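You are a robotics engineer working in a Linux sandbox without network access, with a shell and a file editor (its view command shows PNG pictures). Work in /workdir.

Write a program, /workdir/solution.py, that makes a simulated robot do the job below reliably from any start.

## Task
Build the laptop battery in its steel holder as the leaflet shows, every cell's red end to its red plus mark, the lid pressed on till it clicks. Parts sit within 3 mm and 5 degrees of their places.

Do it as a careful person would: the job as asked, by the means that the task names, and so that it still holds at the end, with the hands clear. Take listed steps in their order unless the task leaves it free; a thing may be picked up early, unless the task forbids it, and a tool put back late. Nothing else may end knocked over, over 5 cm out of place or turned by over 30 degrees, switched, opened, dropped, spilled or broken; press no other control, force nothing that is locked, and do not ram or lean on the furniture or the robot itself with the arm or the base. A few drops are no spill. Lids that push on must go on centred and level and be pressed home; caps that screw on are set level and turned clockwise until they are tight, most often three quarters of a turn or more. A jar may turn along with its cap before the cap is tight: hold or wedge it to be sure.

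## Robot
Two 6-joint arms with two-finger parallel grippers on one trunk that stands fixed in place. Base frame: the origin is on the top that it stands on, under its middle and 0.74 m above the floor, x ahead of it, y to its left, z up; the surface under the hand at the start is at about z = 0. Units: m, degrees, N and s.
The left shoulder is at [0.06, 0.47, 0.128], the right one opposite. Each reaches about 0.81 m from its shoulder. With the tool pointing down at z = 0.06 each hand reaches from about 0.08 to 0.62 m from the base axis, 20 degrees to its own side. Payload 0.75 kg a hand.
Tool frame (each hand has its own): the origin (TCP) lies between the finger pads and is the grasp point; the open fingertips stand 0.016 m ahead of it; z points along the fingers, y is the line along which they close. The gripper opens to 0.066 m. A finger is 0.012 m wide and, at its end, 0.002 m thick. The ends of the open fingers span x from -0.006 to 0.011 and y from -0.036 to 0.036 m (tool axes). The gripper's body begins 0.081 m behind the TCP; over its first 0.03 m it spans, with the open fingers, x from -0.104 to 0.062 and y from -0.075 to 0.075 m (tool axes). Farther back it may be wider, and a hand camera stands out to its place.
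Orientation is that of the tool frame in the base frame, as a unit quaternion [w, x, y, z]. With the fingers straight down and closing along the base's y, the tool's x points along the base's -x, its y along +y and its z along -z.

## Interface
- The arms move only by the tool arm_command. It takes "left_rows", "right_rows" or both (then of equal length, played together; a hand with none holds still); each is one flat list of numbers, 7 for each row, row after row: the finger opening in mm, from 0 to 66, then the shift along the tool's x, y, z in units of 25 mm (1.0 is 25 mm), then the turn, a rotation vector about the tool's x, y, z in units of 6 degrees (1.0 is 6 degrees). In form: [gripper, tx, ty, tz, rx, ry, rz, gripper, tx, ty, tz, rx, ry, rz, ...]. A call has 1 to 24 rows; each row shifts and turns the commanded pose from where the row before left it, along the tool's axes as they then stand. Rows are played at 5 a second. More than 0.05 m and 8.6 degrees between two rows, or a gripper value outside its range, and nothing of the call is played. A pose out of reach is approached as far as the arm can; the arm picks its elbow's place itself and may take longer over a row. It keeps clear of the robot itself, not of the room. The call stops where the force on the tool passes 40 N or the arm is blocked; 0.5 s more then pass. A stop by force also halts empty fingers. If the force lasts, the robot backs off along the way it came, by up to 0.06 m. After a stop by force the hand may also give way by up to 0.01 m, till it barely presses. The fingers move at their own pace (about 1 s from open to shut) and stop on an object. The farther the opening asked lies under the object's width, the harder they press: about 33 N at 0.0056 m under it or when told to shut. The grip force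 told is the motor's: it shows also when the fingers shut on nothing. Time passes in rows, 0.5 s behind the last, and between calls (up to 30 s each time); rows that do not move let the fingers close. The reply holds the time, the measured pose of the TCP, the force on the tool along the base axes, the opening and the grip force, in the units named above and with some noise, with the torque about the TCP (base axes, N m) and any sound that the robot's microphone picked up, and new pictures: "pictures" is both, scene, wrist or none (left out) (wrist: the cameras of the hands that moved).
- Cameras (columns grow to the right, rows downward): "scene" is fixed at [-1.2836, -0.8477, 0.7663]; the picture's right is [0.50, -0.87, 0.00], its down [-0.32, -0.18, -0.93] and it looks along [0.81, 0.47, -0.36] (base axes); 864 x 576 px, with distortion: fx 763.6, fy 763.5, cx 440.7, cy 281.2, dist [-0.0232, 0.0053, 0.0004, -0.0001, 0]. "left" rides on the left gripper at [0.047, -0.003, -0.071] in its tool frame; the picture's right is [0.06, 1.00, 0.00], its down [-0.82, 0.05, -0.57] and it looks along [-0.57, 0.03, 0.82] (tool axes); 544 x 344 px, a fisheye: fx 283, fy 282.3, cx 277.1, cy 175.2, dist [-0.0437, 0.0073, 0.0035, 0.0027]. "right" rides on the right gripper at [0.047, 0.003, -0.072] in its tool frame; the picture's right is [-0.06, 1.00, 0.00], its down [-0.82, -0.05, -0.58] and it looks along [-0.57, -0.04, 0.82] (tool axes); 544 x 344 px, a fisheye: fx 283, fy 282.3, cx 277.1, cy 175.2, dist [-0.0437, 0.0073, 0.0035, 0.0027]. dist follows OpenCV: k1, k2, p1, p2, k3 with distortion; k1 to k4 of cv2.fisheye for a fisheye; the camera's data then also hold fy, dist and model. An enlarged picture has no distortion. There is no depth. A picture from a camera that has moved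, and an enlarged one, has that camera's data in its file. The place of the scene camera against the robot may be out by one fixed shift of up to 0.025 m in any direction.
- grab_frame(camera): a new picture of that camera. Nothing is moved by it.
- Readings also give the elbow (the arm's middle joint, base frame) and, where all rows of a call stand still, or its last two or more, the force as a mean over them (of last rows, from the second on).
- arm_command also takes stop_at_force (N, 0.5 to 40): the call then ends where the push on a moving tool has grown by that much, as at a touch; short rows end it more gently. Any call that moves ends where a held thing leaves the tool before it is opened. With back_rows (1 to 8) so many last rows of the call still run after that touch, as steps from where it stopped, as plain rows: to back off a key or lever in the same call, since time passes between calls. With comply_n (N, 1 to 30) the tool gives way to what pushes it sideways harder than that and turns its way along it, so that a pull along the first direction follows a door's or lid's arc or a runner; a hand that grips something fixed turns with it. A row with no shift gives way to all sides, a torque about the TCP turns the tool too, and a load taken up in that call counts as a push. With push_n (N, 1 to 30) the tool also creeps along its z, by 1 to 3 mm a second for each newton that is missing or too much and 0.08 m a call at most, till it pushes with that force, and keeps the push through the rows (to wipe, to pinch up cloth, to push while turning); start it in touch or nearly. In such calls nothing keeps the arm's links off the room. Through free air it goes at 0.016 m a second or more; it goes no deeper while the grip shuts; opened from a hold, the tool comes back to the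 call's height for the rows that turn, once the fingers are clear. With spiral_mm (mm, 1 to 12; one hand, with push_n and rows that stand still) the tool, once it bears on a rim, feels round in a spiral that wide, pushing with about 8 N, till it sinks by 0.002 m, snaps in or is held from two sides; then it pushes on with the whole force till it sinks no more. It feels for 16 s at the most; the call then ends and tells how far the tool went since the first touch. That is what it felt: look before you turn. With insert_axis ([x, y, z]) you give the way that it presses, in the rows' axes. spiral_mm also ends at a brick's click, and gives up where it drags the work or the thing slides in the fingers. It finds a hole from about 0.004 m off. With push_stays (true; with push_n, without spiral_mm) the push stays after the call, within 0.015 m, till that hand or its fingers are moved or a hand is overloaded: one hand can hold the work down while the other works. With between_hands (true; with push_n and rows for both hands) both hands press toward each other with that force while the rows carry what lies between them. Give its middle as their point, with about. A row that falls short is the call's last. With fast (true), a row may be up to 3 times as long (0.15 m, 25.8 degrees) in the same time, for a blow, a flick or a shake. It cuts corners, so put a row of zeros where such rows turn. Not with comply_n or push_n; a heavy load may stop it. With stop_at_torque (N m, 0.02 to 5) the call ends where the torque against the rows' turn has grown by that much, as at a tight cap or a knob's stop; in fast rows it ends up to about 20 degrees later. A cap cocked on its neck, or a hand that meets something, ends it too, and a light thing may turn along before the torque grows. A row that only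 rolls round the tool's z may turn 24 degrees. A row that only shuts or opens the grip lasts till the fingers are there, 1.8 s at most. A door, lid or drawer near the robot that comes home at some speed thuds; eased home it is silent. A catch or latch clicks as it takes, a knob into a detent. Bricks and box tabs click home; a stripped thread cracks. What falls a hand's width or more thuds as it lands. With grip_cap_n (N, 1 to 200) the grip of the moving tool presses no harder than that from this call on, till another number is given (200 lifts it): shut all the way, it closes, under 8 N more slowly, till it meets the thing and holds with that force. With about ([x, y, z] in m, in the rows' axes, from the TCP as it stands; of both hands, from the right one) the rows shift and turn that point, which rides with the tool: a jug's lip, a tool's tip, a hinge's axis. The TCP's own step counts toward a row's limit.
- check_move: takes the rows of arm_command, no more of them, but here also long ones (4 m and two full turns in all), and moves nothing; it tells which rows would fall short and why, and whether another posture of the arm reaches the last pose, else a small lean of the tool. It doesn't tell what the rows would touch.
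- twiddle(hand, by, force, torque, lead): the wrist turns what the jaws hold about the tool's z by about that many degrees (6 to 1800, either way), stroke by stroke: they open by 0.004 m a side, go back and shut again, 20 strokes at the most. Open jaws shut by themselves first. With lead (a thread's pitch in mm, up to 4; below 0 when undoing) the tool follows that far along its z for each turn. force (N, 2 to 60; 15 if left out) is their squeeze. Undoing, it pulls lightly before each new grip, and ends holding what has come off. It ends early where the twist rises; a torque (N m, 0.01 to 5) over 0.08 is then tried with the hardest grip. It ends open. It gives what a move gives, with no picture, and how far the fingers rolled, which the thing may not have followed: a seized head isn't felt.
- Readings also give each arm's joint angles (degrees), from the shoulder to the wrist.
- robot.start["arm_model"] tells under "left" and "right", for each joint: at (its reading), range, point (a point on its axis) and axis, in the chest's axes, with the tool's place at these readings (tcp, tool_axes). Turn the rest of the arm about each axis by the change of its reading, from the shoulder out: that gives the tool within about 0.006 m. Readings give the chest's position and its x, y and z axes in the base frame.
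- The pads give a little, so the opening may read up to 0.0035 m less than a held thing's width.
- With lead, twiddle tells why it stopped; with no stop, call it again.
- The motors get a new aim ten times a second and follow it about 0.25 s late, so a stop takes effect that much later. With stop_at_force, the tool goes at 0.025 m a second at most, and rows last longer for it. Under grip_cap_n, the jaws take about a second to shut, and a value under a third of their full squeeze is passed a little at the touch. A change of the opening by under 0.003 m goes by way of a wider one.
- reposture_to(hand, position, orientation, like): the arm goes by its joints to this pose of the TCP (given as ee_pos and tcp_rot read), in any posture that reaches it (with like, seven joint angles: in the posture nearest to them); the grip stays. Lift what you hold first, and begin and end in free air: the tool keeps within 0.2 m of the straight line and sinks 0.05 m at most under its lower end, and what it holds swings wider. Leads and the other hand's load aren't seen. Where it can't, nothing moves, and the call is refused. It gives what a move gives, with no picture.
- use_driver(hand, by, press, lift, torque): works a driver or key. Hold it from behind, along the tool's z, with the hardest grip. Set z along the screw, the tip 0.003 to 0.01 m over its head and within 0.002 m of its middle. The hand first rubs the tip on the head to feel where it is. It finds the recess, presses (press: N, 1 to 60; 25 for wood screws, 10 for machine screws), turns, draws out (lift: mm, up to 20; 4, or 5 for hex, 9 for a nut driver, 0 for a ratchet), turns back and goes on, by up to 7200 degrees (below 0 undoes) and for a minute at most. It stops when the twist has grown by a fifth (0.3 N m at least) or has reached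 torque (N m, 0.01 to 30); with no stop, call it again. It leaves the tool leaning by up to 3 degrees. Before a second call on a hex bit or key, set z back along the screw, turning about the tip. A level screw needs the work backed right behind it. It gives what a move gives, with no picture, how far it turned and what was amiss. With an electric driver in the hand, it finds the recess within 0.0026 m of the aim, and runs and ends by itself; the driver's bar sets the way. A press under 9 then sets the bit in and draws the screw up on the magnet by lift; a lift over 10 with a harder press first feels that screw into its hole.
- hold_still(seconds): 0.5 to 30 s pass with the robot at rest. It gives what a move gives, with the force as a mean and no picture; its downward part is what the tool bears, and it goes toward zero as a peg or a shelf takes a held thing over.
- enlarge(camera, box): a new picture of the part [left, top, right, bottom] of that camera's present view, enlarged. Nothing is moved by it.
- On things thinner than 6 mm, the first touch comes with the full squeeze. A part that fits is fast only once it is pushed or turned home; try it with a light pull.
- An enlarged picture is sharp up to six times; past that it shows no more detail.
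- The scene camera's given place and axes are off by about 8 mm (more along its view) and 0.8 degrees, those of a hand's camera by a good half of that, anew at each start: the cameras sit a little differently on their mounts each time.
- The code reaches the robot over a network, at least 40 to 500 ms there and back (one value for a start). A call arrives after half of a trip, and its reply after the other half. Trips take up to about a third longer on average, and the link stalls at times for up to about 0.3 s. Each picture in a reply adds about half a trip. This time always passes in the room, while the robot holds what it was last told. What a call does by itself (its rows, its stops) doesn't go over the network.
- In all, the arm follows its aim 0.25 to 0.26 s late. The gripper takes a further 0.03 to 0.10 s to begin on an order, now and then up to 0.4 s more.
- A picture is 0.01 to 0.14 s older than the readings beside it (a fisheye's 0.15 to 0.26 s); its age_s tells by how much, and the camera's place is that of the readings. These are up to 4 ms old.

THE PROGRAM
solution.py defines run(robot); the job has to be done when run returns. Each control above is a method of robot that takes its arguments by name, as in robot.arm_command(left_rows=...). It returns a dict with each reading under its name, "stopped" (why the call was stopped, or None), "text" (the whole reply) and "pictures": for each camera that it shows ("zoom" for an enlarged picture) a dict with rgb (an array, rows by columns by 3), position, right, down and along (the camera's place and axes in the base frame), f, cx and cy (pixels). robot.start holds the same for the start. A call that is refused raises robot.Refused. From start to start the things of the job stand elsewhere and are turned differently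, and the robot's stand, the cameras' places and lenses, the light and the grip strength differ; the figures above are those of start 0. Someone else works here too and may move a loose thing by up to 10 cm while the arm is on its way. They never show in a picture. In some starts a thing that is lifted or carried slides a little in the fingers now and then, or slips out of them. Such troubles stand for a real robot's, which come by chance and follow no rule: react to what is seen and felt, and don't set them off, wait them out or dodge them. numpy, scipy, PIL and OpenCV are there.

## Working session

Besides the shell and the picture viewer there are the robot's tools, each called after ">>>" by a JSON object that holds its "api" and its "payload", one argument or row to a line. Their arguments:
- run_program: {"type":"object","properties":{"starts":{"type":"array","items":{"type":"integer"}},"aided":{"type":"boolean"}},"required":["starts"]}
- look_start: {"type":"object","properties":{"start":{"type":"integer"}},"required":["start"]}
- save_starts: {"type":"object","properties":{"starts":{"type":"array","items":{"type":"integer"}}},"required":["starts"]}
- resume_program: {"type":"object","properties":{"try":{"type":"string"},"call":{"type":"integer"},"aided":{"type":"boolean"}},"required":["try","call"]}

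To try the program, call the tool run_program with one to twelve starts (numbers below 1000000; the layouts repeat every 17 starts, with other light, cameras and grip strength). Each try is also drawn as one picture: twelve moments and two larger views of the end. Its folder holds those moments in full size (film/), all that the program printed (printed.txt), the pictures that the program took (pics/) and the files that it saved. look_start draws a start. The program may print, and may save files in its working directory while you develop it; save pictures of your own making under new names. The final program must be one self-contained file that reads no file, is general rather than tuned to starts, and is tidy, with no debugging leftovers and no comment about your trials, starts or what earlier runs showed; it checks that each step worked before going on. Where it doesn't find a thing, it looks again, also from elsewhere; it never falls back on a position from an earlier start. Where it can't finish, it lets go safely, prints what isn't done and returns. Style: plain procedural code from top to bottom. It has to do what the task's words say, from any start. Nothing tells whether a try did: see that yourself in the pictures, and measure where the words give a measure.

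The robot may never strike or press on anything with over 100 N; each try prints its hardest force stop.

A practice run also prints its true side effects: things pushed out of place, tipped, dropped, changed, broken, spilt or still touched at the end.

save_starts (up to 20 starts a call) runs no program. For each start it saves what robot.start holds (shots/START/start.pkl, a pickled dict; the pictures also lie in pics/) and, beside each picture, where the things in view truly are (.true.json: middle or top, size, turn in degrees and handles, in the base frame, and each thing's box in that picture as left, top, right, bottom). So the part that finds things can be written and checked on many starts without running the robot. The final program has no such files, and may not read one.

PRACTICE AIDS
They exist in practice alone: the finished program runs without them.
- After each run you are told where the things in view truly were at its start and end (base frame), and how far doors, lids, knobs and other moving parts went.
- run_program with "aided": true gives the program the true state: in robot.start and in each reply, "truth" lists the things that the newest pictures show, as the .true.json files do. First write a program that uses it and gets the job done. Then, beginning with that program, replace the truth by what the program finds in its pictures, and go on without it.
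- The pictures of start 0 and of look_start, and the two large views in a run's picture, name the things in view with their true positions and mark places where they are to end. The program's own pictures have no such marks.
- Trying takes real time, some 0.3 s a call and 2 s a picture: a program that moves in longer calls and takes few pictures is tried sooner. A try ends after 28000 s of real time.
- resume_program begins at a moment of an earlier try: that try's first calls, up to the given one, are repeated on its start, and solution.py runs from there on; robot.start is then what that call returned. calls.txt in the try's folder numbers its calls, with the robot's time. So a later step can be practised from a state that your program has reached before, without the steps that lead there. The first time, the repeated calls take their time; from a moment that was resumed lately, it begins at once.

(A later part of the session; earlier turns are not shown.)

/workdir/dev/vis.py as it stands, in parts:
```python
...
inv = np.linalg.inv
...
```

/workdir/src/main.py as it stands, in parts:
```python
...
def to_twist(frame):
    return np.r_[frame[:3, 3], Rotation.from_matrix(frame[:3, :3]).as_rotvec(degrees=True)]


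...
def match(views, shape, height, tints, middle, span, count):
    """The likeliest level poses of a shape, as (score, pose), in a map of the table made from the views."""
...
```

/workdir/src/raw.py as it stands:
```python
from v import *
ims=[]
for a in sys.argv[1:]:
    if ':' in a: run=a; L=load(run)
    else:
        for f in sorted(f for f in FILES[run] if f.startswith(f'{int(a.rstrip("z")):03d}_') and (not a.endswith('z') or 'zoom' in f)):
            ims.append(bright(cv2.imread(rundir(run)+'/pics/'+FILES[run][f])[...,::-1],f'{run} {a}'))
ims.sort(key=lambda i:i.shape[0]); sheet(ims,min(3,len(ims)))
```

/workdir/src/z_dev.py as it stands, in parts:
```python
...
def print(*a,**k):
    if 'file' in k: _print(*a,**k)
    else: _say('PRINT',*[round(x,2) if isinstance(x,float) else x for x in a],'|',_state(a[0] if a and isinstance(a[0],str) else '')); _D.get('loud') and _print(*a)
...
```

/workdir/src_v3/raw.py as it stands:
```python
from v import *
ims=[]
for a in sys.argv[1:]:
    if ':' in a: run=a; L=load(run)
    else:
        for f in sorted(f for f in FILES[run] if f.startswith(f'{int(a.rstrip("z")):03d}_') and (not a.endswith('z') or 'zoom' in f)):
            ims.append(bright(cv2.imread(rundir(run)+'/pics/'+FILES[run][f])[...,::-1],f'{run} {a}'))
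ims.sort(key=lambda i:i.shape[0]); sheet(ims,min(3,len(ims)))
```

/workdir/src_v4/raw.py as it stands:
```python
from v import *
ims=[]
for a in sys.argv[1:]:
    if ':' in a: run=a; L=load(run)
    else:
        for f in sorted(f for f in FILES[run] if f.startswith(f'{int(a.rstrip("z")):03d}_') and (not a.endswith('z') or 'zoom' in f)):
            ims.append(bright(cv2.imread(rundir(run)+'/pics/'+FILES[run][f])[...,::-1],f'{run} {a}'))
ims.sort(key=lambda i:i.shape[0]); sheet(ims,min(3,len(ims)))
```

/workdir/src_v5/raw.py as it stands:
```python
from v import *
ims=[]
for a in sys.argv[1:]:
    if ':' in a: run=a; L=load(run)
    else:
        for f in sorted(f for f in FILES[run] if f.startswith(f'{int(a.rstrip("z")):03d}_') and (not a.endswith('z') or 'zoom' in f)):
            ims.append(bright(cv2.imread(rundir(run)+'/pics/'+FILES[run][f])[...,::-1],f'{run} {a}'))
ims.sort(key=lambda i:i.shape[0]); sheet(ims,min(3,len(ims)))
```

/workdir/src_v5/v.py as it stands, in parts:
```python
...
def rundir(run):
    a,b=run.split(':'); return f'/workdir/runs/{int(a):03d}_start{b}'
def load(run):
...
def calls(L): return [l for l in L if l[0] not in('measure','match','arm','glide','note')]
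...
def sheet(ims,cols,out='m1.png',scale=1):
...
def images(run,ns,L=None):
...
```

```bash
cd /workdir/src && awk '$1>=300 && $1<=376' ../runs/032_start34/dev.txt | grep -v "TEXT None" | cut -c1-170 | head -40; echo; awk '$1<=160' ../runs/032_start44/dev.txt | grep -v "TEXT None\|match\|measure cell\|measure lid\|measure rack" | cut -c1-170 | head -40; python3 -W ignore v.py 32:34 305 374 32:44 100-125
```

```text
303 measure holder 2 0.97 [ 0.3  0.4 -0.2  0.  -0.   0. ] 0.5s
303 measure holder 1 0.96 [ 0.1  0.1 -0.  -0.   0.   0.1] 0.1s
303 measure shell 1 0.97 [-0.1 -0.2  0.  -0.   0.  -0.1] 0.3s
303 PRINT plate 1 lean -0.5 | (0,-0,z23,t0)
303 == pick board right roll 0 d=212 t= 422.2
305 measure rack 2 0.48 [ 2.2 -1.7 -1.  -0.1 -0.2  0.2] 0.1s
305 PRINT trouble board is not where it was seen | 
316 match ('black',) [(0.87, 75, -245, -87), (0.71, -77, -442, 12), (0.59, 55, -420, -174), (0.58, 207, 17, 105)] 0.5s
316 measure lid 1 0.99 [ 1.2  1.1 -3.6 -0.  -0.1  0.2] 0.0s
316 measure lid 1 0.60 [-1.1 -1.1 -3.6  0.   0.1  0.2] 0.0s
316 measure lid 1 0.08 [-0.  0.  0.  0.  0.  0.] 0.0s
316 measure lid 1 0.08 [0. 0. 0. 0. 0. 0.] 0.0s
316 measure lid 1 0.08 [-0.  0.  0.  0.  0.  0.] 0.0s
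316 measure lid 1 0.08 [0. 0. 0. 0. 0. 0.] 0.0s
316 measure lid 1 0.09 [0. 0. 0. 0. 0. 0.] 0.0s
316 measure lid 1 0.08 [0. 0. 0. 0. 0. 0.] 0.0s
316 measure lid 1 0.08 [-0.  0.  0.  0.  0. -0.] 0.0s
316 measure lid 1 0.10 [ 0.  0.  0.  0.  0. -0.] 0.0s
316 measure lid 1 0.09 [ 0.  0.  0.  0.  0. -0.] 0.0s
316 measure lid 1 0.09 [ 0.  0.  0.  0.  0. -0.] 0.0s
316 measure lid 1 0.08 [-0.  0.  0.  0.  0. -0.] 0.1s
316 measure lid 1 0.08 [ 0.  0.  0.  0.  0. -0.] 0.1s
316 measure lid 1 0.60 [-1.4 -6.2  0.6 -0.  -0.   0.8] 0.0s
316 measure lid 1 0.67 [ 6.1  6.5 -1.5 -0.  -0.   0.6] 0.0s
316 measure lid 1 0.60 [-1.3 -7.2 -0.4 -0.5  1.8  0.5] 0.0s
316 measure lid 1 0.53 [ 1.6  7.3 -0.7  0.9 -1.1  0.6] 0.0s
316 measure lid 1 0.57 [ 2.4 -1.9 -1.3 15.8  3.5 -1.2] 0.1s
316 measure lid 1 0.54 [-1.1  6.1 -0.6  9.5 -8.9 -1.4] 0.1s
316 match ('tan',) [(0.87, 180, -255, -96), (0.32, 192, -125, -96), (0.3, 147, -252, -117), (0.3, 212, -257, 111)] 0.7s
316 measure rack 2 0.93 [ 0.4 -0.7 -2.8  0.  -0.   1.1] 0.1s
316 measure rack 2 0.23 [ 0.  0.  0.  0.  0. -0.] 0.1s
316 match ('green', 'red') [(0.4, 432, -245, -111), (0.15, 445, -250, -147), (0.12, 420, -240, -72), (0.09, 457, -312, 39), (0.08, 450, -272, -41), (0.07, 445, -292, 138)
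316 == pick board right roll 0 d=209 t= 446.2
318 measure rack 2 0.57 [-0.3 -0.  -0.8 -0.1 -0.1 -0. ] 0.2s
321 measure rack 2 0.75 [-0.7 -0.2  0.1 -1.2 -0.1 -0.1] 0.1s
321 measure board 1 0.65 [-0.   0.1  0.1  0.   0.  -0. ] 0.1s
337 glide 16 steps h=0.2 [-0.3 -0.2  0.2 -1.  -0.5  0.1] [0.2 0.8 1.4]
339 opening (0,) 5.3 30.8
342 measure board 1 0.78 [-2.1  0.1  0.2 -0.4  0.   0. ] 0.0s
342 measure holder 2 0.99 [ 0.4 -0.5 -0.4 -0.  -0.  -0.1] 0.3s

12 PRINT trouble the holder is not where it was seen | 
25 calibrate [ 0.03 -0.31  0.52 -2.55  1.26  0.81] [ 0.04 -0.06  0.03  0.44  0.45  0.14] [ 79.39   4.61   0.     0.     0.   -83.03] 3.9s
37 measure shell 1 0.15 [-0.  0.  0.  0.  0. -0.] 0.1s
37 measure shell 1 0.35 [-0.5 -1.7 -0.2 -1.   0.6 -1.5] 0.1s
37 measure shell 1 0.33 [-0.  0.  0.  0.  0. -0.] 0.2s
57 calibrate [ 0.   -0.36 -0.09 -0.11  1.4  -1.13] [ 4.48 -0.94  0.54 -0.25  0.55  0.11] [ 87.8   10.2    0.     0.     0.   -81.61] 5.1s
69 measure shell 1 0.97 [ 0.4  0.3 -2.7  0.1 -0.   0.5] 0.2s
69 measure shell 1 0.63 [ 1.3 -0.6 -0.8  0.  -0.   0.3] 0.1s
69 measure shell 1 0.65 [ 3.6 -0.9 -1.1  1.7 -4.9  1.3] 0.1s
69 measure shell 1 0.63 [  6.4  -1.5  -1.2   2.1 -13.2   3.1] 0.1s
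69 measure shell 1 0.35 [-0.7  3.7 -0.3  0.   0.  -2.2] 0.1s
69 measure shell 1 0.35 [ 0.  0.  0.  0.  0. -0.] 0.1s
69 measure shell 1 0.34 [ 0.  0.  0.  0.  0. -0.] 0.1s
69 measure shell 1 0.27 [ 0.  0.  0.  0.  0. -0.] 0.2s
69 measure shell 1 0.31 [-0.  0.  0.  0.  0. -0.] 0.1s
69 measure shell 1 0.28 [ 0.  0.  0.  0.  0. -0.] 0.1s
71 measure holder 1 0.97 [ 0.1  0.  -0.2  0.  -0.1 -0.2] 0.1s
71 == pick shell right roll 0 d=235 t= 141.3
73 measure shell 1 1.00 [ 0.3  0.7  1.2  0.  -0.1 -0. ] 0.5s
75 measure shell 1 1.00 [ 0.   0.5  0.4  0.  -0.1  0. ] 0.2s
90 glide 15 steps h=0.2 [ 0.1 -0.9  0.2 -0.  -0.5 -0.2] [1.5 0.1 1.3]
92 opening (0,) 53.8 32.6
95 measure shell 1 0.97 [-0.7  0.   0.3  0.3 -0.1  0.2] 0.4s
95 measure holder 1 0.99 [-0.  -0.1 -0.3  0.  -0.   0. ] 0.2s
97 measure shell 1 0.96 [ 0.  -0.   0.   0.2 -0.  -0. ] 0.4s
```

View /workdir/pics/m1.png

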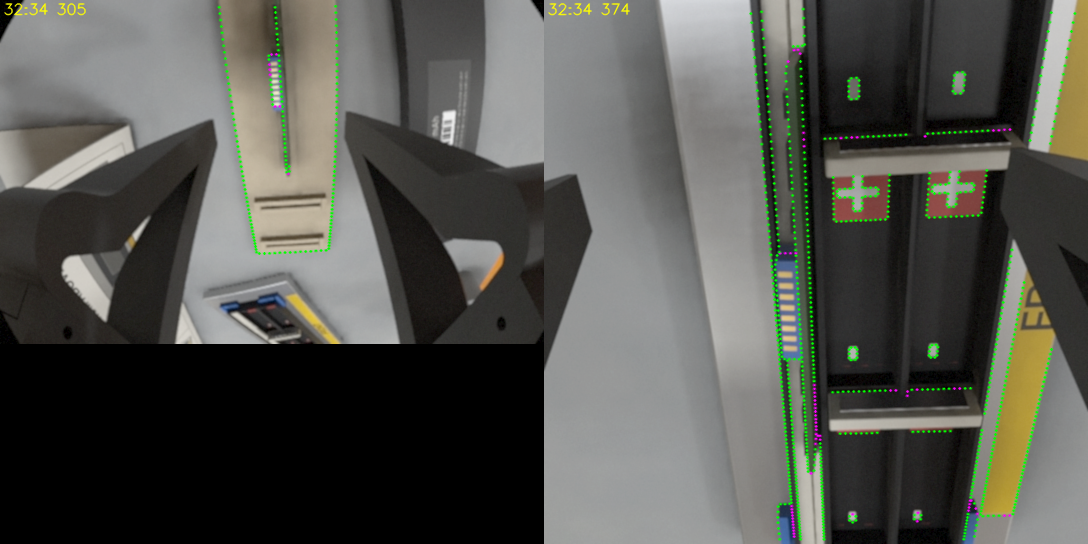

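```bash
cd /workdir/src && awk '$1>=95 && $1<=330' ../runs/032_start44/dev.txt | grep -v "TEXT None\|match\|measure cell\|measure lid\|measure rack" | cut -c1-170 | head -24; grep "TEXT None" ../runs/032_start44/dev.txt | awk '$1>=95 && $1<=170' | cut -c1-260 | head -8; python3 -W ignore - <<'EOF'
from v import *
C=calls(load('32:44'))
for n in list(range(96,130,2))+[140,160]:
    t,k,r=C[n]
    if t=='arm_command': print(n,(1000*np.array(r['right_ee_pos'])).round(1),r['right_joint angles'],r['right_contact_force'])
EOF
```

```text
95 measure shell 1 0.97 [-0.7  0.   0.3  0.3 -0.1  0.2] 0.4s
95 measure holder 1 0.99 [-0.  -0.1 -0.3  0.  -0.   0. ] 0.2s
97 measure shell 1 0.96 [ 0.  -0.   0.   0.2 -0.  -0. ] 0.4s
167 glide 70 steps h=12.1 [-0.6 -0.2 12.  -0.9  0.1  0.1] [ 0.6 -0.1  0.2]
171 measure shell 1 0.96 [-0.  -0.  -0.   0.   0.  -0.1] 0.3s
241 glide 70 steps h=9.6 [-1.1 -0.5  9.5 -0.2 -1.5 -0. ] [-0.2 -0.8 -0.4]
245 measure shell 1 0.97 [-0.  -0.  -0.   0.   0.  -0.1] 0.3s
315 glide 70 steps h=12.7 [-1.3  0.6 12.7  0.1 -1.4 -0.2] [ 0.3 -0.6 -0.6]
319 measure shell 1 0.97 [ 0.   0.   0.1 -0.1 -0.1 -0. ] 0.2s
96 [87.4 16.  53.6] [86.6, 30.3, 0.0, 79.9, 0.4, 69.0, -10.4] [-1.2, -3.0, 0.2]
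98 [87.3 17.  51.9] [86.6, 30.5, 0.0, 79.9, 0.3, 68.8, -10.4] [-0.3, -1.8, -0.5]
100 [87.4 17.7 49.5] [86.7, 30.6, 0.0, 80.4, 0.3, 67.8, -10.4] [0.8, -0.4, 0.4]
102 [87.2 17.  46.7] [86.7, 30.6, 0.0, 80.8, 0.3, 67.3, -10.4] [-0.9, -0.1, 0.5]
104 [87.2 16.7 46.2] [86.7, 30.6, 0.0, 80.9, 0.3, 67.3, -10.4] [0.2, -0.1, 0.1]
106 [87.1 16.4 45.7] [86.7, 30.7, 0.0, 80.9, 0.3, 67.3, -10.4] [-0.1, -0.2, -0.3]
108 [87.  16.3 45.3] [86.7, 30.7, 0.0, 80.9, 0.3, 67.3, -10.4] [0.6, 0.1, 0.7]
110 [86.9 16.1 44.8] [86.7, 30.7, 0.0, 81.0, 0.3, 67.3, -10.4] [-0.4, -0.4, 0.6]
112 [86.9 16.  44.5] [86.7, 30.7, 0.0, 81.0, 0.3, 67.3, -10.4] [0.1, -0.5, -0.2]
114 [86.7 15.8 44.3] [86.7, 30.8, 0.0, 81.0, 0.3, 67.2, -10.4] [-0.6, -0.7, 0.2]
116 [86.6 15.7 44. ] [86.7, 30.8, 0.0, 81.0, 0.3, 67.2, -10.3] [0.3, -0.5, 0.9]
118 [86.6 15.6 43.8] [86.7, 30.8, 0.0, 81.1, 0.3, 67.2, -10.3] [0.2, -0.8, -0.8]
120 [86.6 15.4 43.5] [86.7, 30.8, 0.0, 81.1, 0.3, 67.2, -10.3] [0.2, 0.1, 0.5]
122 [86.6 15.3 43.3] [86.7, 30.8, 0.0, 81.1, 0.3, 67.2, -10.3] [0.4, 0.1, 0.5]
124 [86.5 15.2 42.9] [86.8, 30.8, 0.0, 81.1, 0.3, 67.2, -10.3] [0.1, 0.4, 0.3]
126 [86.5 15.3 42.7] [86.8, 30.9, 0.0, 81.2, 0.3, 67.1, -10.3] [0.5, -1.1, -0.5]
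128 [86.5 15.2 42.5] [86.8, 30.9, 0.0, 81.2, 0.3, 67.1, -10.3] [0.2, -0.3, -0.3]
140 [88.  15.7 40.9] [86.9, 31.0, 0.0, 81.4, -0.4, 66.7, -10.0] [-0.7, 0.5, -0.4]
160 [87.7 15.3 39.6] [86.9, 31.1, 0.0, 81.5, -0.5, 66.6, -9.9] [-0.5, 0.1, -0.5]
```

```bash
cd /workdir/src && python3 -W ignore - <<'EOF'
from v import *
C=calls(load('32:44'))
for n in list(range(98,112))+list(range(130,142)):
    t,k,r=C[n]
    if t=='arm_command': print(n,(np.reshape(k['right_rows'],(-1,7))[:,1:].sum(0)*[25,25,25,6,6,6]).round(2),(1000*np.array(r['right_ee_pos'])).round(1),r['time_s'])
print(C[135][2]['text'][-300:])
EOF
cat ../runs/032_*/dev.txt | grep " glide " | awk '{print $3}' | sort -n | uniq -c | awk '{printf "%s:%s ",$2,$1}'
```

```text
98 [0.16 0.01 2.38 0.   0.   0.  ] [87.3 17.  51.9] 183.7
99 [0.67 0.1  2.2  0.   0.   0.  ] [87.3 18.2 51.7] 184.7
100 [1.36 0.23 2.16 0.   0.   0.  ] [87.4 17.7 49.5] 185.8
101 [1.13 0.19 1.97 0.   0.   0.  ] [87.2 16.7 47.2] 186.8
102 [0.58 0.09 1.77 0.   0.   0.  ] [87.2 17.  46.7] 187.9
103 [0.76 0.12 1.72 0.   0.   0.  ] [87.2 16.9 46.4] 188.9
104 [0.69 0.11 1.7  0.   0.   0.  ] [87.2 16.7 46.2] 190.0
105 [0.59 0.09 1.68 0.   0.   0.  ] [87.1 16.6 45.9] 191.0
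106 [ 0.57 -0.12  1.66  0.06  0.01 -0.  ] [87.1 16.4 45.7] 192.1
107 [ 0.43 -0.14  1.65  0.06  0.01 -0.  ] [87.1 16.3 45.5] 193.2
108 [0.34 0.05 1.63 0.   0.   0.  ] [87.  16.3 45.3] 194.2
109 [ 0.38 -0.19  1.61  0.07  0.01 -0.  ] [87.  16.2 45.2] 195.2
110 [ 0.33 -0.2   1.6   0.07  0.01 -0.  ] [86.9 16.1 44.8] 196.3
111 [ 0.28 -0.26  1.57  0.08  0.01 -0.  ] [86.9 16.  44.6] 197.3
130 [-0.07 -0.48  1.5   0.13  0.02 -0.  ] [88.6 16.7 42.6] 217.2
131 [ 0.52  0.78  1.47 -0.19 -0.03  0.01] [88.6 16.6 42.4] 218.3
132 [ 0.46  0.77  1.47 -0.19 -0.03  0.01] [88.5 16.5 42.2] 219.3
133 [ 0.4   0.7   1.48 -0.17 -0.03  0.  ] [88.4 16.3 41.8] 220.4
134 [ 0.3   0.63  1.48 -0.16 -0.03  0.  ] [88.4 16.2 41.7] 221.4
135 [ 0.25  0.63  1.48 -0.16 -0.03  0.  ] [88.3 16.2 41.5] 222.5
136 [ 0.25  0.58  1.48 -0.14 -0.03  0.  ] [88.3 16.1 41.4] 223.5
137 [ 0.2   0.57  1.49 -0.15 -0.03  0.  ] [88.1 15.9 41.2] 224.6
138 [ 0.09  0.47  1.49 -0.12 -0.02  0.  ] [88.1 15.8 41.1] 225.6
139 [ 0.03  0.47  1.49 -0.12 -0.02  0.  ] [88.1 15.8 41. ] 226.7
140 [ 0.03  0.47  1.49 -0.12 -0.02  0.  ] [88.  15.7 40.9] 227.8
141 [-0.01  0.41  1.49 -0.11 -0.02  0.  ] [88.  15.6 40.8] 228.8
opening: 0.0538
right_grip_force: 33.0
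right_joint angles: [86.8, 30.9, 0.0, 81.3, -0.4, 66.7, -10.0]
right_elbow: [0.0712, -0.265, 0.3551]
right joints allow a turn about the tool's z of: [0.0, -20.0]
chest position: [-0.0, 0.0, 0.128]
chest axes: [[1.0, 0.0, 0.0], [0.0, 1.0, 0.0], [0.0, 0.0, 1.0]]
12:1 13:3 14:9 15:37 16:59 17:31 18:26 19:31 20:27 21:14 22:10 23:5 24:2 25:2 26:1 27:1 70:21 
```

```bash
cd /workdir/src && ls ../runs/032_start44/film | tail -3; sed -n 103,106p ../runs/032_start44/calls.txt | cut -c1-150; python3 -W ignore - <<'EOF'
from v import *
L=load('32:44'); C=calls(L)
for j in C[0][2]['arm_model']['right']['joints'] if 'joints' in C[0][2]['arm_model']['right'] else C[0][2]['arm_model']['right'].items(): print(j)
f=sorted(glob.glob(rundir('32:44')+'/film/*.png'))
a=cv2.imread(f[4])[...,::-1]
sheet([a]+images('32:44',[97],L),2)
EOF
```

```text
09_1294s.png
10_1590s.png
11_1920s.png
103 188.9 s arm_command
104 190.0 s arm_command
105 191.0 s arm_command
106 192.1 s arm_command
('at', [64.64, 49.09, 0.0, 15.63, 0.07, 116.53, 64.2])
('range', [[-175.0, 175.0], [-104.0, 70.0], [0.0, 0.0], [2.0, 178.0], [-175.0, 175.0], [-105.0, 126.0], [-175.0, 175.0]])
('point', [[0.06, -0.47, -0.048], [0.06, -0.47, 0.0], [0.06, -0.47, 0.0], [0.1738, -0.2299, 0.1515], [0.2512, -0.0665, 0.2369], [0.29, 0.0153, 0.2796], [0.2889, 0.0132, 0.1749]])
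('axis', [[0.0, 0.0, 1.0], [-0.9037, 0.4282, 0.0], [0.0, 0.0, 0.0], [-0.9037, 0.4282, 0.0], [0.3872, 0.8171, 0.427], [-0.9039, 0.4277, 0.0011], [-0.0104, -0.0193, -0.9998]])
('slides', [False, False, False, False, False, False, False])
('tcp', [0.288, 0.0114, 0.0799])
('tool_axes', [[-0.9999, -0.0074, 0.0097], [-0.0076, 0.9998, -0.0192], [-0.0096, -0.0193, -0.9998]])
```

View /workdir/pics/m1.png

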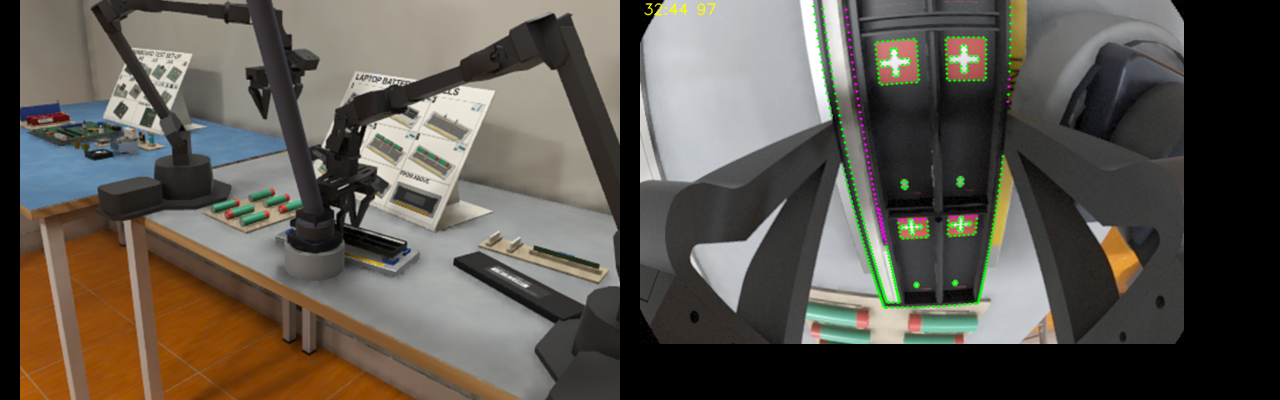

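```bash
cd /workdir/src && cat > cs.py <<'EOF'
# cell placements: hand offset at touch, force, held offset, truth after
import sys,re,glob
for d in sorted(glob.glob('/workdir/runs/%03d_*'%int(sys.argv[1])),key=lambda d:int(d.split('start')[1])):
    ops=[]
    for l in open(d+'/dev.txt'):
        m=re.match(r'(\d+) glide \d+ steps h=(\S+) \[(.*)\] \[(.*)\]',l)
        if m: g=m; ops=[]
        m=re.match(r'(\d+) opening \((\S+),\) (\S+)',l)
        if m: ops.append(m[3])
        m=re.match(r'(\d+) PRINT cell (\d) held \[(.*)\] \|(.*)',l)
        if m: h=m
        m=re.match(r'(\d+) PRINT cell (\d) seated (\S+) \[(.*)\] (\S+) \|(.*)',l)
        if m:
            H=[float(v) for v in h[3].split()]; S=[float(v) for v in m[4].split()]; bad='z23' not in m[6] or abs(S[4])>=2.5 or float(m[5])>=3.3
            if bad or len(sys.argv)>2: print(d[-2:],m[1],'c'+m[2],'held x%.1f y%.1f z%.1f p%.0f w%.1f'%(*H[:3],*H[4:]),h[4],'op',*ops,'-> s',m[3],'z%.1f p%.1f r'%(S[2],S[4])+m[5],m[6],'BAD'*bad)
EOF
python3 cs.py 32 all; awk '$1>=511 && $1<=530' ../runs/032_start41/dev.txt | grep -v "TEXT None\|measure lid\|measure rack" | cut -c1-170 | tail -12
```

```text
35 391 c1 held x-0.1 y0.8 z6.3 p-0 w0.4  (0,1,z29,t1) op 21.2 -> s 0.96 z0.0 p0.1 r0.1  (-1,2,z23,t21) 
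35 445 c2 held x-0.6 y0.2 z6.7 p1 w-0.2  (-0,1,z29,t1) op 21.2 -> s 0.95 z2.4 p3.7 r4.6  (-0,0,z26,t5) BAD
35 507 c2 held x0.8 y-0.7 z2.2 p1 w-0.1  (1,0,z24,t1) op 21.2 -> s 0.96 z0.8 p0.7 r1.2  (1,0,z23,t0) 
35 601 c3 held x0.3 y-0.2 z6.3 p-0 w-0.1  (0,-1,z28,t3) op 20.8 -> s 0.94 z0.6 p0.3 r0.8  (-0,1,z23,t2) 
35 657 c4 held x0.4 y-0.3 z8.7 p0 w-0.1  (-0,1,z30,t2) op 21.2 -> s 0.97 z0.4 p0.8 r0.8  (-0,2,z23,t0) 
35 716 c5 held x0.1 y-0.7 z7.2 p0 w-0.2  (0,-0,z29,t21) op 20.8 -> s 0.97 z1.2 p0.9 r1.7  (0,1,z23,t22) 
35 831 c6 held x-0.1 y-0.9 z5.7 p0 w-0.1  (-0,-1,z27,t13) op 21.2 -> s 0.98 z-0.9 p-0.8 r-0.5  (-0,1,z23,t11) 
36 380 c1 held x0.3 y-0.2 z5.4 p1 w-0.1  (1,0,z28,t1) op 21.2 -> s 0.89 z1.0 p1.0 r1.6  (0,-1,z23,t13) 
36 438 c2 held x-1.1 y-0.9 z7.1 p1 w0.2  (-1,-1,z29,t0) op 21.2 -> s 0.91 z1.2 p3.2 r3.0  (-1,-1,z26,t12) BAD
36 501 c2 held x-0.1 y-0.1 z5.7 p3 w-0.8  (0,0,z28,t4) op 21.2 -> s 0.95 z0.4 p0.2 r0.5  (0,-1,z23,t0) 
36 596 c3 held x0.6 y0.7 z6.4 p2 w0.3  (1,1,z29,t1) op 20.9 -> s 0.95 z-0.3 p-0.9 r0.2  (-1,-0,z23,t1) 
36 654 c4 held x1.7 y-1.5 z7.2 p-2 w-0.3  (1,-3,z30,t1) op 21.4 -> s 0.92 z-0.2 p-0.1 r-0.2  (-0,-1,z23,t0) 
36 713 c5 held x-0.6 y-1.7 z7.7 p1 w0.0  (-0,-2,z30,t2) op 21.2 -> s 0.94 z0.2 p-0.1 r0.3  (-0,-0,z23,t0) 
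36 829 c6 held x1.5 y-1.5 z9.2 p3 w-0.1  (2,-2,z31,t7) op 20.9 -> s 0.93 z4.1 p-4.3 r6.4  (1,-0,z26,t12) BAD
36 889 c6 held x-0.2 y-0.6 z4.1 p-1 w0.4  (-0,-1,z26,t11) op 20.9 -> s 0.93 z0.6 p-0.3 r0.8  (-0,-1,z23,t11) 
37 333 c1 held x0.5 y-0.1 z5.6 p-7 w-0.2  (2,-1,z28,t8) op 21.8 -> s 0.96 z5.7 p-8.0 r10.2  (-0,1,z28,t9) BAD
37 396 c1 held x-0.4 y-0.1 z1.4 p2 w-0.1  (1,1,z23,t7) op 21.7 -> s 0.93 z0.3 p-0.7 r0.7  (-0,1,z23,t14) 
37 453 c2 held x1.3 y0.6 z5.7 p-0 w0.2  (2,1,z28,t1) op 21.8 -> s 0.96 z4.8 p-3.3 r6.6  (1,1,z26,t5) BAD
37 515 c2 held x0.2 y-0.2 z2.9 p-0 w0.6  (0,0,z26,t2) op 21.8 -> s 0.96 z0.6 p0.5 r0.9  (-0,0,z23,t0) 
37 571 c3 held x0.4 y-0.4 z5.8 p0 w0.2  (0,1,z28,t1) op 21.8 -> s 0.96 z0.4 p-0.8 r0.8  (-1,1,z23,t1) 
37 628 c4 held x0.7 y-1.3 z8.3 p0 w-0.1  (0,-1,z30,t1) op 22.0 -> s 0.91 z2.7 p3.6 r4.8  (0,-1,z26,t5) BAD
37 689 c4 held x0.8 y-0.5 z6.1 p-7 w-0.3  (1,-1,z28,t10) op 21.8 -> s 0.97 z5.4 p-8.2 r9.9  (0,-1,z28,t9) BAD
37 745 c4 held x-0.5 y-1.0 z4.6 p-1 w0.1  (0,-1,z27,t2) op 22.0 -> s 0.94 z0.3 p0.5 r0.6  (-1,0,z23,t0) 
37 842 c5 held x0.3 y-0.9 z6.6 p0 w-0.3  (0,-0,z29,t1) op 22.0 -> s 0.95 z-0.1 p-0.1 r-0.1  (-1,1,z23,t1) 
37 904 c6 held x0.3 y-1.3 z5.0 p1 w0.1  (1,-1,z27,t22) op 22.0 -> s 0.96 z0.1 p-1.0 r0.7  (0,1,z23,t22) 
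39 479 c1 held x0.4 y0.6 z6.5 p1 w0.1  (1,2,z29,t1) op 21.7 -> s 0.95 z1.1 p1.0 r1.6  (1,1,z23,t11) 
39 537 c2 held x0.1 y-0.4 z6.3 p-0 w0.1  (1,-0,z28,t1) op 21.9 -> s 0.95 z1.0 p0.7 r1.4  (1,1,z23,t11) 
39 594 c3 held x0.8 y-0.3 z7.6 p-0 w-0.0  (2,0,z29,t1) op 21.9 -> s 0.95 z4.1 p-5.0 r6.8  (1,0,z26,t5) BAD
39 653 c3 held x0.4 y0.0 z3.0 p-0 w0.5  (-0,0,z25,t2) op 22.1 -> s 0.95 z0.2 p-0.7 r0.6  (1,0,z23,t0) 
39 709 c4 held x-0.4 y-0.8 z7.0 p2 w-0.2  (-0,-0,z29,t2) op 21.9 -> s 0.89 z2.3 p3.3 r4.2  (-0,-0,z26,t5) BAD
39 775 c4 held x0.5 y-0.3 z3.8 p-1 w-0.5  (1,1,z26,t2) op 21.0 -> s 0.93 z0.3 p-0.0 r0.3  (-0,-0,z23,t2) 
39 968 c5 held x2.2 y-1.0 z6.3 p0 w0.2  (3,-1,z28,t18) op 22.1 -> s 0.93 z-0.3 p0.9 r0.2  (-0,1,z23,t10) 
39 1082 c6 held x0.1 y-1.3 z7.4 p1 w-0.1  (-0,-2,z29,t5) op 21.7 -> s 0.95 z-0.5 p-0.9 r-0.0  (-0,0,z23,t0) 
40 341 c1 held x1.0 y0.3 z6.4 p0 w-0.2  (0,-2,z28,t3) op 22.0 -> s 0.94 z0.5 p0.3 r0.7  (-1,-2,z23,t11) 
40 398 c2 held x0.3 y-0.4 z7.7 p1 w-0.1  (0,-2,z29,t1) op 22.0 -> s 0.95 z-0.3 p-0.5 r-0.1  (-2,-2,z23,t8) 
40 453 c3 held x0.4 y-0.7 z6.6 p1 w-0.1  (0,-1,z29,t1) op 22.0 -> s 0.96 z0.2 p-0.4 r0.4  (0,1,z23,t2) 
40 550 c4 held x0.8 y-0.4 z8.2 p2 w-0.2  (0,-2,z30,t32) op 22.0 -> s 0.95 z-0.3 p0.2 r-0.1  (-1,-2,z23,t23) 
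40 611 c5 held x0.4 y-0.9 z5.0 p2 w0.4  (0,-1,z27,t22) op 22.0 -> s 0.97 z0.8 p1.2 r1.4  (0,-0,z23,t22) 
40 730 c6 held x0.1 y-1.0 z6.1 p2 w0.1  (-0,-0,z28,t13) op 22.0 -> s 0.96 z0.2 p-1.3 r1.0  (-0,-0,z23,t11) 
41 426 c1 held x0.4 y-0.3 z6.6 p0 w-0.1  (-0,-0,z29,t2) op 21.8 -> s 0.96 z0.5 p0.6 r0.8  (0,1,z23,t0) 
41 483 c2 held x-0.6 y-0.5 z5.8 p2 w-0.4  (-0,-1,z28,t1) op 22.1 -> s 0.95 z1.6 p3.0 r3.4  (-1,-2,z26,t10) BAD
43 353 c1 held x0.3 y-0.7 z6.1 p0 w0.0  (1,-1,z29,t1) op 21.8 -> s 0.96 z0.2 p-0.8 r0.6  (0,0,z23,t0) 
43 410 c2 held x0.4 y-0.0 z5.7 p1 w0.1  (1,0,z28,t1) op 21.6 -> s 0.96 z1.0 p0.8 r1.5  (-0,1,z23,t8) 
43 467 c3 held x0.3 y-0.3 z6.3 p0 w-0.0  (-0,1,z29,t6) op 21.8 -> s 0.95 z-0.6 p-1.5 r0.2  (-2,0,z23,t0) 
43 522 c4 held x0.9 y-1.2 z7.2 p1 w-0.1  (1,-3,z29,t1) op 22.0 -> s 0.95 z0.4 p1.3 r1.1  (-1,-0,z23,t0) 
43 686 c5 held x0.4 y-0.8 z3.6 p1 w-0.0  (1,-1,z26,t19) op 22.0 -> s 0.96 z0.6 p0.5 r0.9  (0,1,z23,t22) 
43 802 c6 held x0.2 y-1.4 z6.8 p-0 w0.3  (0,-1,z29,t5) op 21.8 -> s 0.96 z0.2 p-0.6 r0.6  (0,1,z23,t0) 
45 418 c1 held x0.2 y-0.3 z6.5 p0 w-0.3  (0,-0,z29,t1) op 21.8 -> s 0.97 z-0.1 p0.2 r-0.0  (-1,-0,z23,t0) 
45 476 c2 held x0.1 y-0.1 z7.7 p1 w0.1  (1,-1,z29,t1) op 22.1 -> s 0.98 z-0.1 p-0.1 r-0.1  (-0,0,z23,t0) 
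45 533 c3 held x-0.7 y0.0 z7.9 p1 w-0.2  (0,0,z30,t4) op 21.8 -> s 0.97 z-0.3 p-0.8 r0.1  (0,1,z23,t6) 
45 591 c4 held x-0.0 y-0.9 z8.3 p1 w-0.3  (1,-0,z30,t0) op 22.1 -> s 0.97 z-0.7 p0.2 r-0.6  (-1,0,z23,t0) 
45 703 c5 held x0.5 y-1.1 z4.3 p2 w0.0  (1,-0,z26,t13) op 22.1 -> s 0.98 z0.7 p0.9 r1.2  (1,1,z23,t11) 
45 821 c6 held x-0.6 y-1.0 z6.2 p2 w-0.2  (1,0,z28,t4) op 21.8 -> s 0.97 z-0.3 p-1.3 r0.5  (-0,-0,z23,t0) 
524 measure cell 1 0.48 [-1.9  2.7  0.2 -0.  -0.  -0. ] 0.1s
524 measure cell 1 0.57 [-3.7  4.2  0.1  0.  -0.4  0.8] 0.1s
524 measure cell 1 0.28 [ 0.  0.  0.  0.  0. -0.] 0.1s
524 measure cell 1 0.41 [ 3.5 -0.9  0.1 -0.   0.  -0.2] 0.1s
524 measure cell 1 0.33 [ 0.  0.  0.  0.  0. -0.] 0.1s
524 measure cell 1 0.13 [ 0. -0.  0.  0.  0. -0.] 0.1s
524 measure cell 1 0.62 [-0.4 -4.  -0.  -0.  -0.  -0.3] 0.1s
524 measure cell 1 0.69 [-1.7 -3.6  0.  -0.  -0.9 -0.6] 0.1s
524 measure cell 1 0.68 [-2.6 -3.2  0.1  0.  -3.4 -0.2] 0.1s
525 == pick cell 2 left roll 0.0 d=460 t= 728.3
527 measure cell 2 1 0.00 [-0.  0.  0. -0.  0.  0.] 0.0s
527 PRINT trouble cell 2 is not where it was seen | 
```

```bash
cd /workdir/src && awk '$1==524' ../runs/032_start41/dev.txt | grep "match ('green\|measure cell" | cut -c1-260 | head -24; python3 -W ignore - <<'EOF'
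from v import *
L=load('32:41')
for t,k,r in L:
    if t=='measure' and k['n']==527: H=inv(k['things']['shell']); print({n:to_twist(H@v).round() for n,v in k['things'].items() if n in('cell 1','cell 2')})
sheet(images('32:41',[522,523,524,527],L),2)
EOF
```

```text
524 match ('green', 'red') [(0.99, 120, 312, 3), (0.96, 122, 262, -174), (0.96, 220, 320, 3), (0.96, 225, 270, 6), (0.91, 180, -55, -69), (0.89, 155, 17, -69), (0.46, 140, 17, -96), (0.44, 145, 285, 87), (0.43, 155, -27, 135)] 0.7s
524 measure cell 1 0.97 [-1.4 -0.8 -0.2  0.  -0.   0.7] 0.1s
524 measure cell 1 1.00 [ 0.5  0.5 -0.4  0.   0.  -0.6] 0.1s
524 measure cell 1 1.00 [-0.5  0.   0.1 -0.  -0.   0.6] 0.1s
524 measure cell 1 1.00 [-1.7  0.4 -0.1 -0.  -0.  -0.8] 0.1s
524 measure cell 1 0.90 [-4.7  0.8  0.  -0.  -0.  -1.4] 0.1s
524 measure cell 1 0.99 [-1.8  0.6  0.3 -0.  -0.  -1.5] 0.1s
524 measure cell 1 0.48 [-1.9  2.7  0.2 -0.  -0.  -0. ] 0.1s
524 measure cell 1 0.57 [-3.7  4.2  0.1  0.  -0.4  0.8] 0.1s
524 measure cell 1 0.28 [ 0.  0.  0.  0.  0. -0.] 0.1s
524 measure cell 1 0.41 [ 3.5 -0.9  0.1 -0.   0.  -0.2] 0.1s
524 measure cell 1 0.33 [ 0.  0.  0.  0.  0. -0.] 0.1s
524 measure cell 1 0.13 [ 0. -0.  0.  0.  0. -0.] 0.1s
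524 measure cell 1 0.62 [-0.4 -4.  -0.  -0.  -0.  -0.3] 0.1s
524 measure cell 1 0.69 [-1.7 -3.6  0.  -0.  -0.9 -0.6] 0.1s
524 measure cell 1 0.68 [-2.6 -3.2  0.1  0.  -3.4 -0.2] 0.1s
{'cell 1': array([72.,  6., 11.,  0.,  0., -0.]), 'cell 2': array([ 0.,  6.,  2., -0., -0.,  1.])}
```

View /workdir/pics/m1.png

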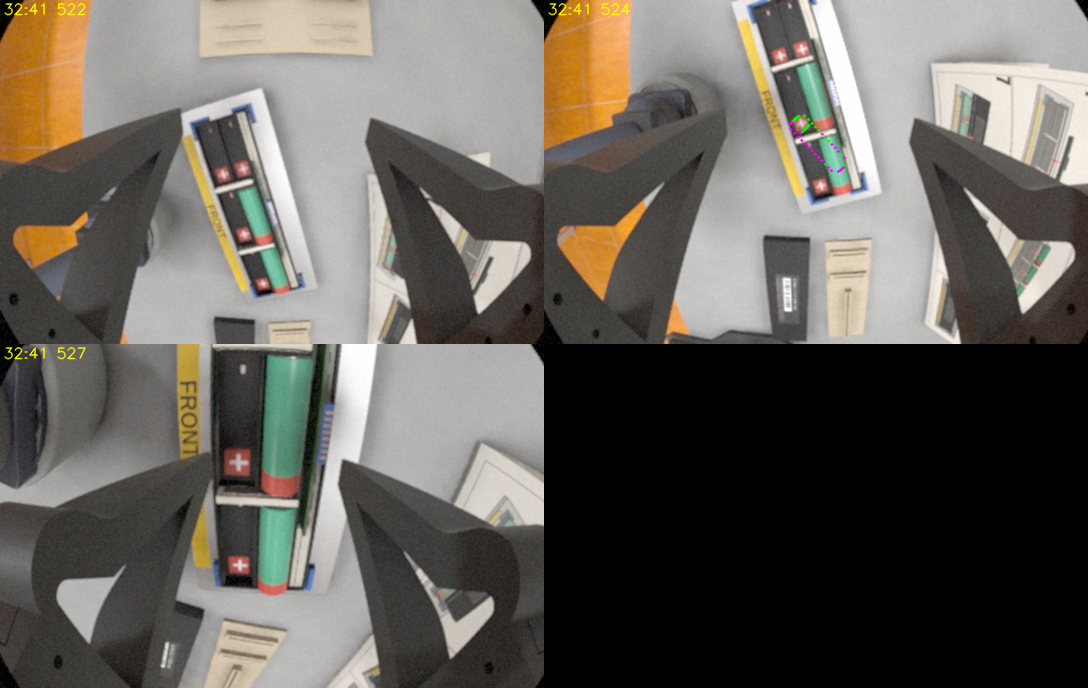

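```bash
cd /workdir/src && python3 -W ignore raw.py 32:38 181 179 32:42 251 253 255 257 26:22 446 449 451; grep -h "plate" ../runs/026_start22/dev.txt | awk '$1>=435 && $1<=475' | cut -c1-150 | head
```

```text
448 == pick plate 2 right t= 732.5
473 PRINT trouble plate 2 was not gripped | 
```

View /workdir/pics/m1.png

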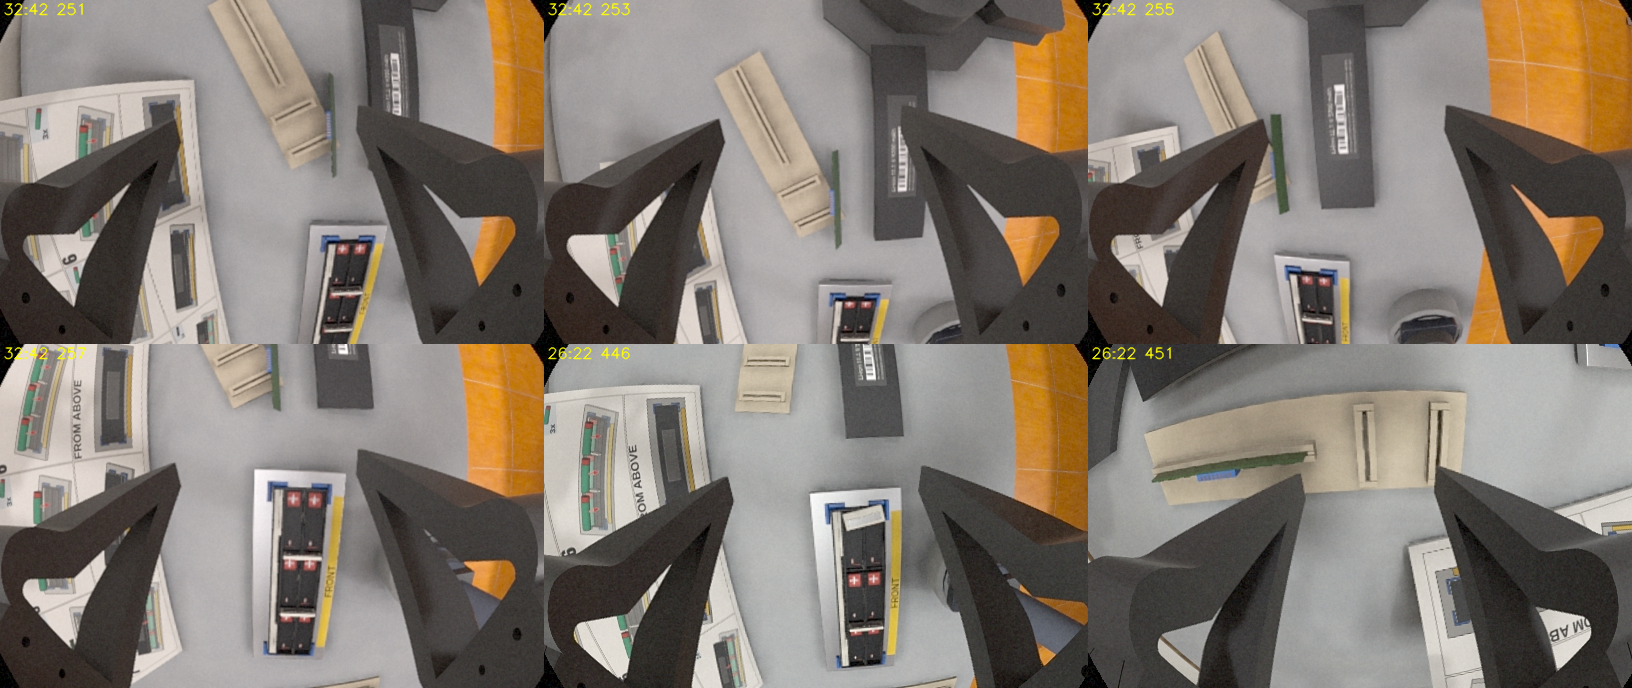

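```bash
cd /workdir/src && cat > bp.py <<'EOF'
from v import *
import re
for run in sys.argv[1:]:
    C=calls(load(run)); n0=[int(l.split()[0]) for l in open(rundir(run)+'/dev.txt') if 'before press' in l][-1]; out=[]; t0=None
    for n in range(n0+1,len(C)):
        t,k,r=C[n]
        if t!='arm_command': continue
        s='left' if 'left_rows' in k else 'right'; F=np.array(r[s+'_contact_force'])
        b=[x for x in r.get('truth',[]) if 'board' in x['name']]; l=[x for x in r.get('truth',[]) if 'lid' in x['name']]
        if F[2]>2 or 'push_n' in k or r.get('pictures'):
            t0=t0 or r['time_s']
            out.append('%d %.0fs p%s F%.0f,%.0f,%.0f z%.1f b%s l%s %s'%(n,r['time_s']-t0,k.get('push_n',''),*F,1000*r[s+'_ee_pos'][2]-16,b and b[0]['tilt'],l and '%d/%d'%(1000*l[0]['centre'][2],l[0]['tilt']),r.get('heard') or ''))
    print(run,' | '.join(out))
EOF
python3 -W ignore bp.py 32:36 32:35 32:45 32:39
```

```text
32:36 1043 0s p F-0,-1,2 z33.2 b1 l30/1  | 1044 1s p F-1,-3,7 z33.2 b1 l30/1  | 1045 4s p10 F-0,0,12 z32.3 b7 l29/0  | 1046 7s p19 F0,1,22 z31.3 b7 l28/0 snap | 1047 10s p8 F-1,-1,10 z31.4 b7 l28/0  | 1048 14s p1 F1,-3,2 z31.8 b7 l28/0  | 1057 25s p F0,2,-0 z58.1 b7 l28/0 
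32:35 950 0s p F-1,1,3 z41.8 b1 l29/0  | 951 1s p F0,2,4 z41.8 b1 l29/0  | 952 4s p10 F-0,1,12 z41.7 b2 l29/0  | 953 7s p19 F-2,0,21 z40.9 b1 l28/0 snap | 954 10s p8 F-1,2,10 z40.7 b1 l28/0  | 955 13s p1 F-2,4,2 z40.8 b1 l28/0  | 964 24s p F1,-4,0 z58.2 b2 l28/0 
32:45 1068 0s p F-0,-1,3 z37.4 b2 l29/0  | 1069 3s p10 F0,-1,12 z37.2 b2 l29/0  | 1070 6s p19 F-0,1,22 z36.5 b2 l28/0 snap | 1071 9s p8 F-0,-0,9 z36.3 b2 l28/0  | 1072 12s p1 F-0,-2,2 z36.1 b2 l28/0  | 1081 23s p F1,3,-0 z58.6 b3 l28/0 
32:39 1294 0s p F-0,1,2 z38.0 b1 l29/0  | 1295 1s p F-1,0,5 z37.9 b1 l29/0  | 1296 4s p10 F0,2,12 z37.7 b2 l29/0  | 1297 8s p19 F0,1,20 z36.7 b2 l28/0 snap | 1298 11s p8 F-1,-1,11 z36.7 b2 l28/0  | 1299 14s p1 F-1,-2,2 z36.7 b2 l28/0  | 1310 28s p F-0,2,-1 z58.3 b2 l28/0 
```

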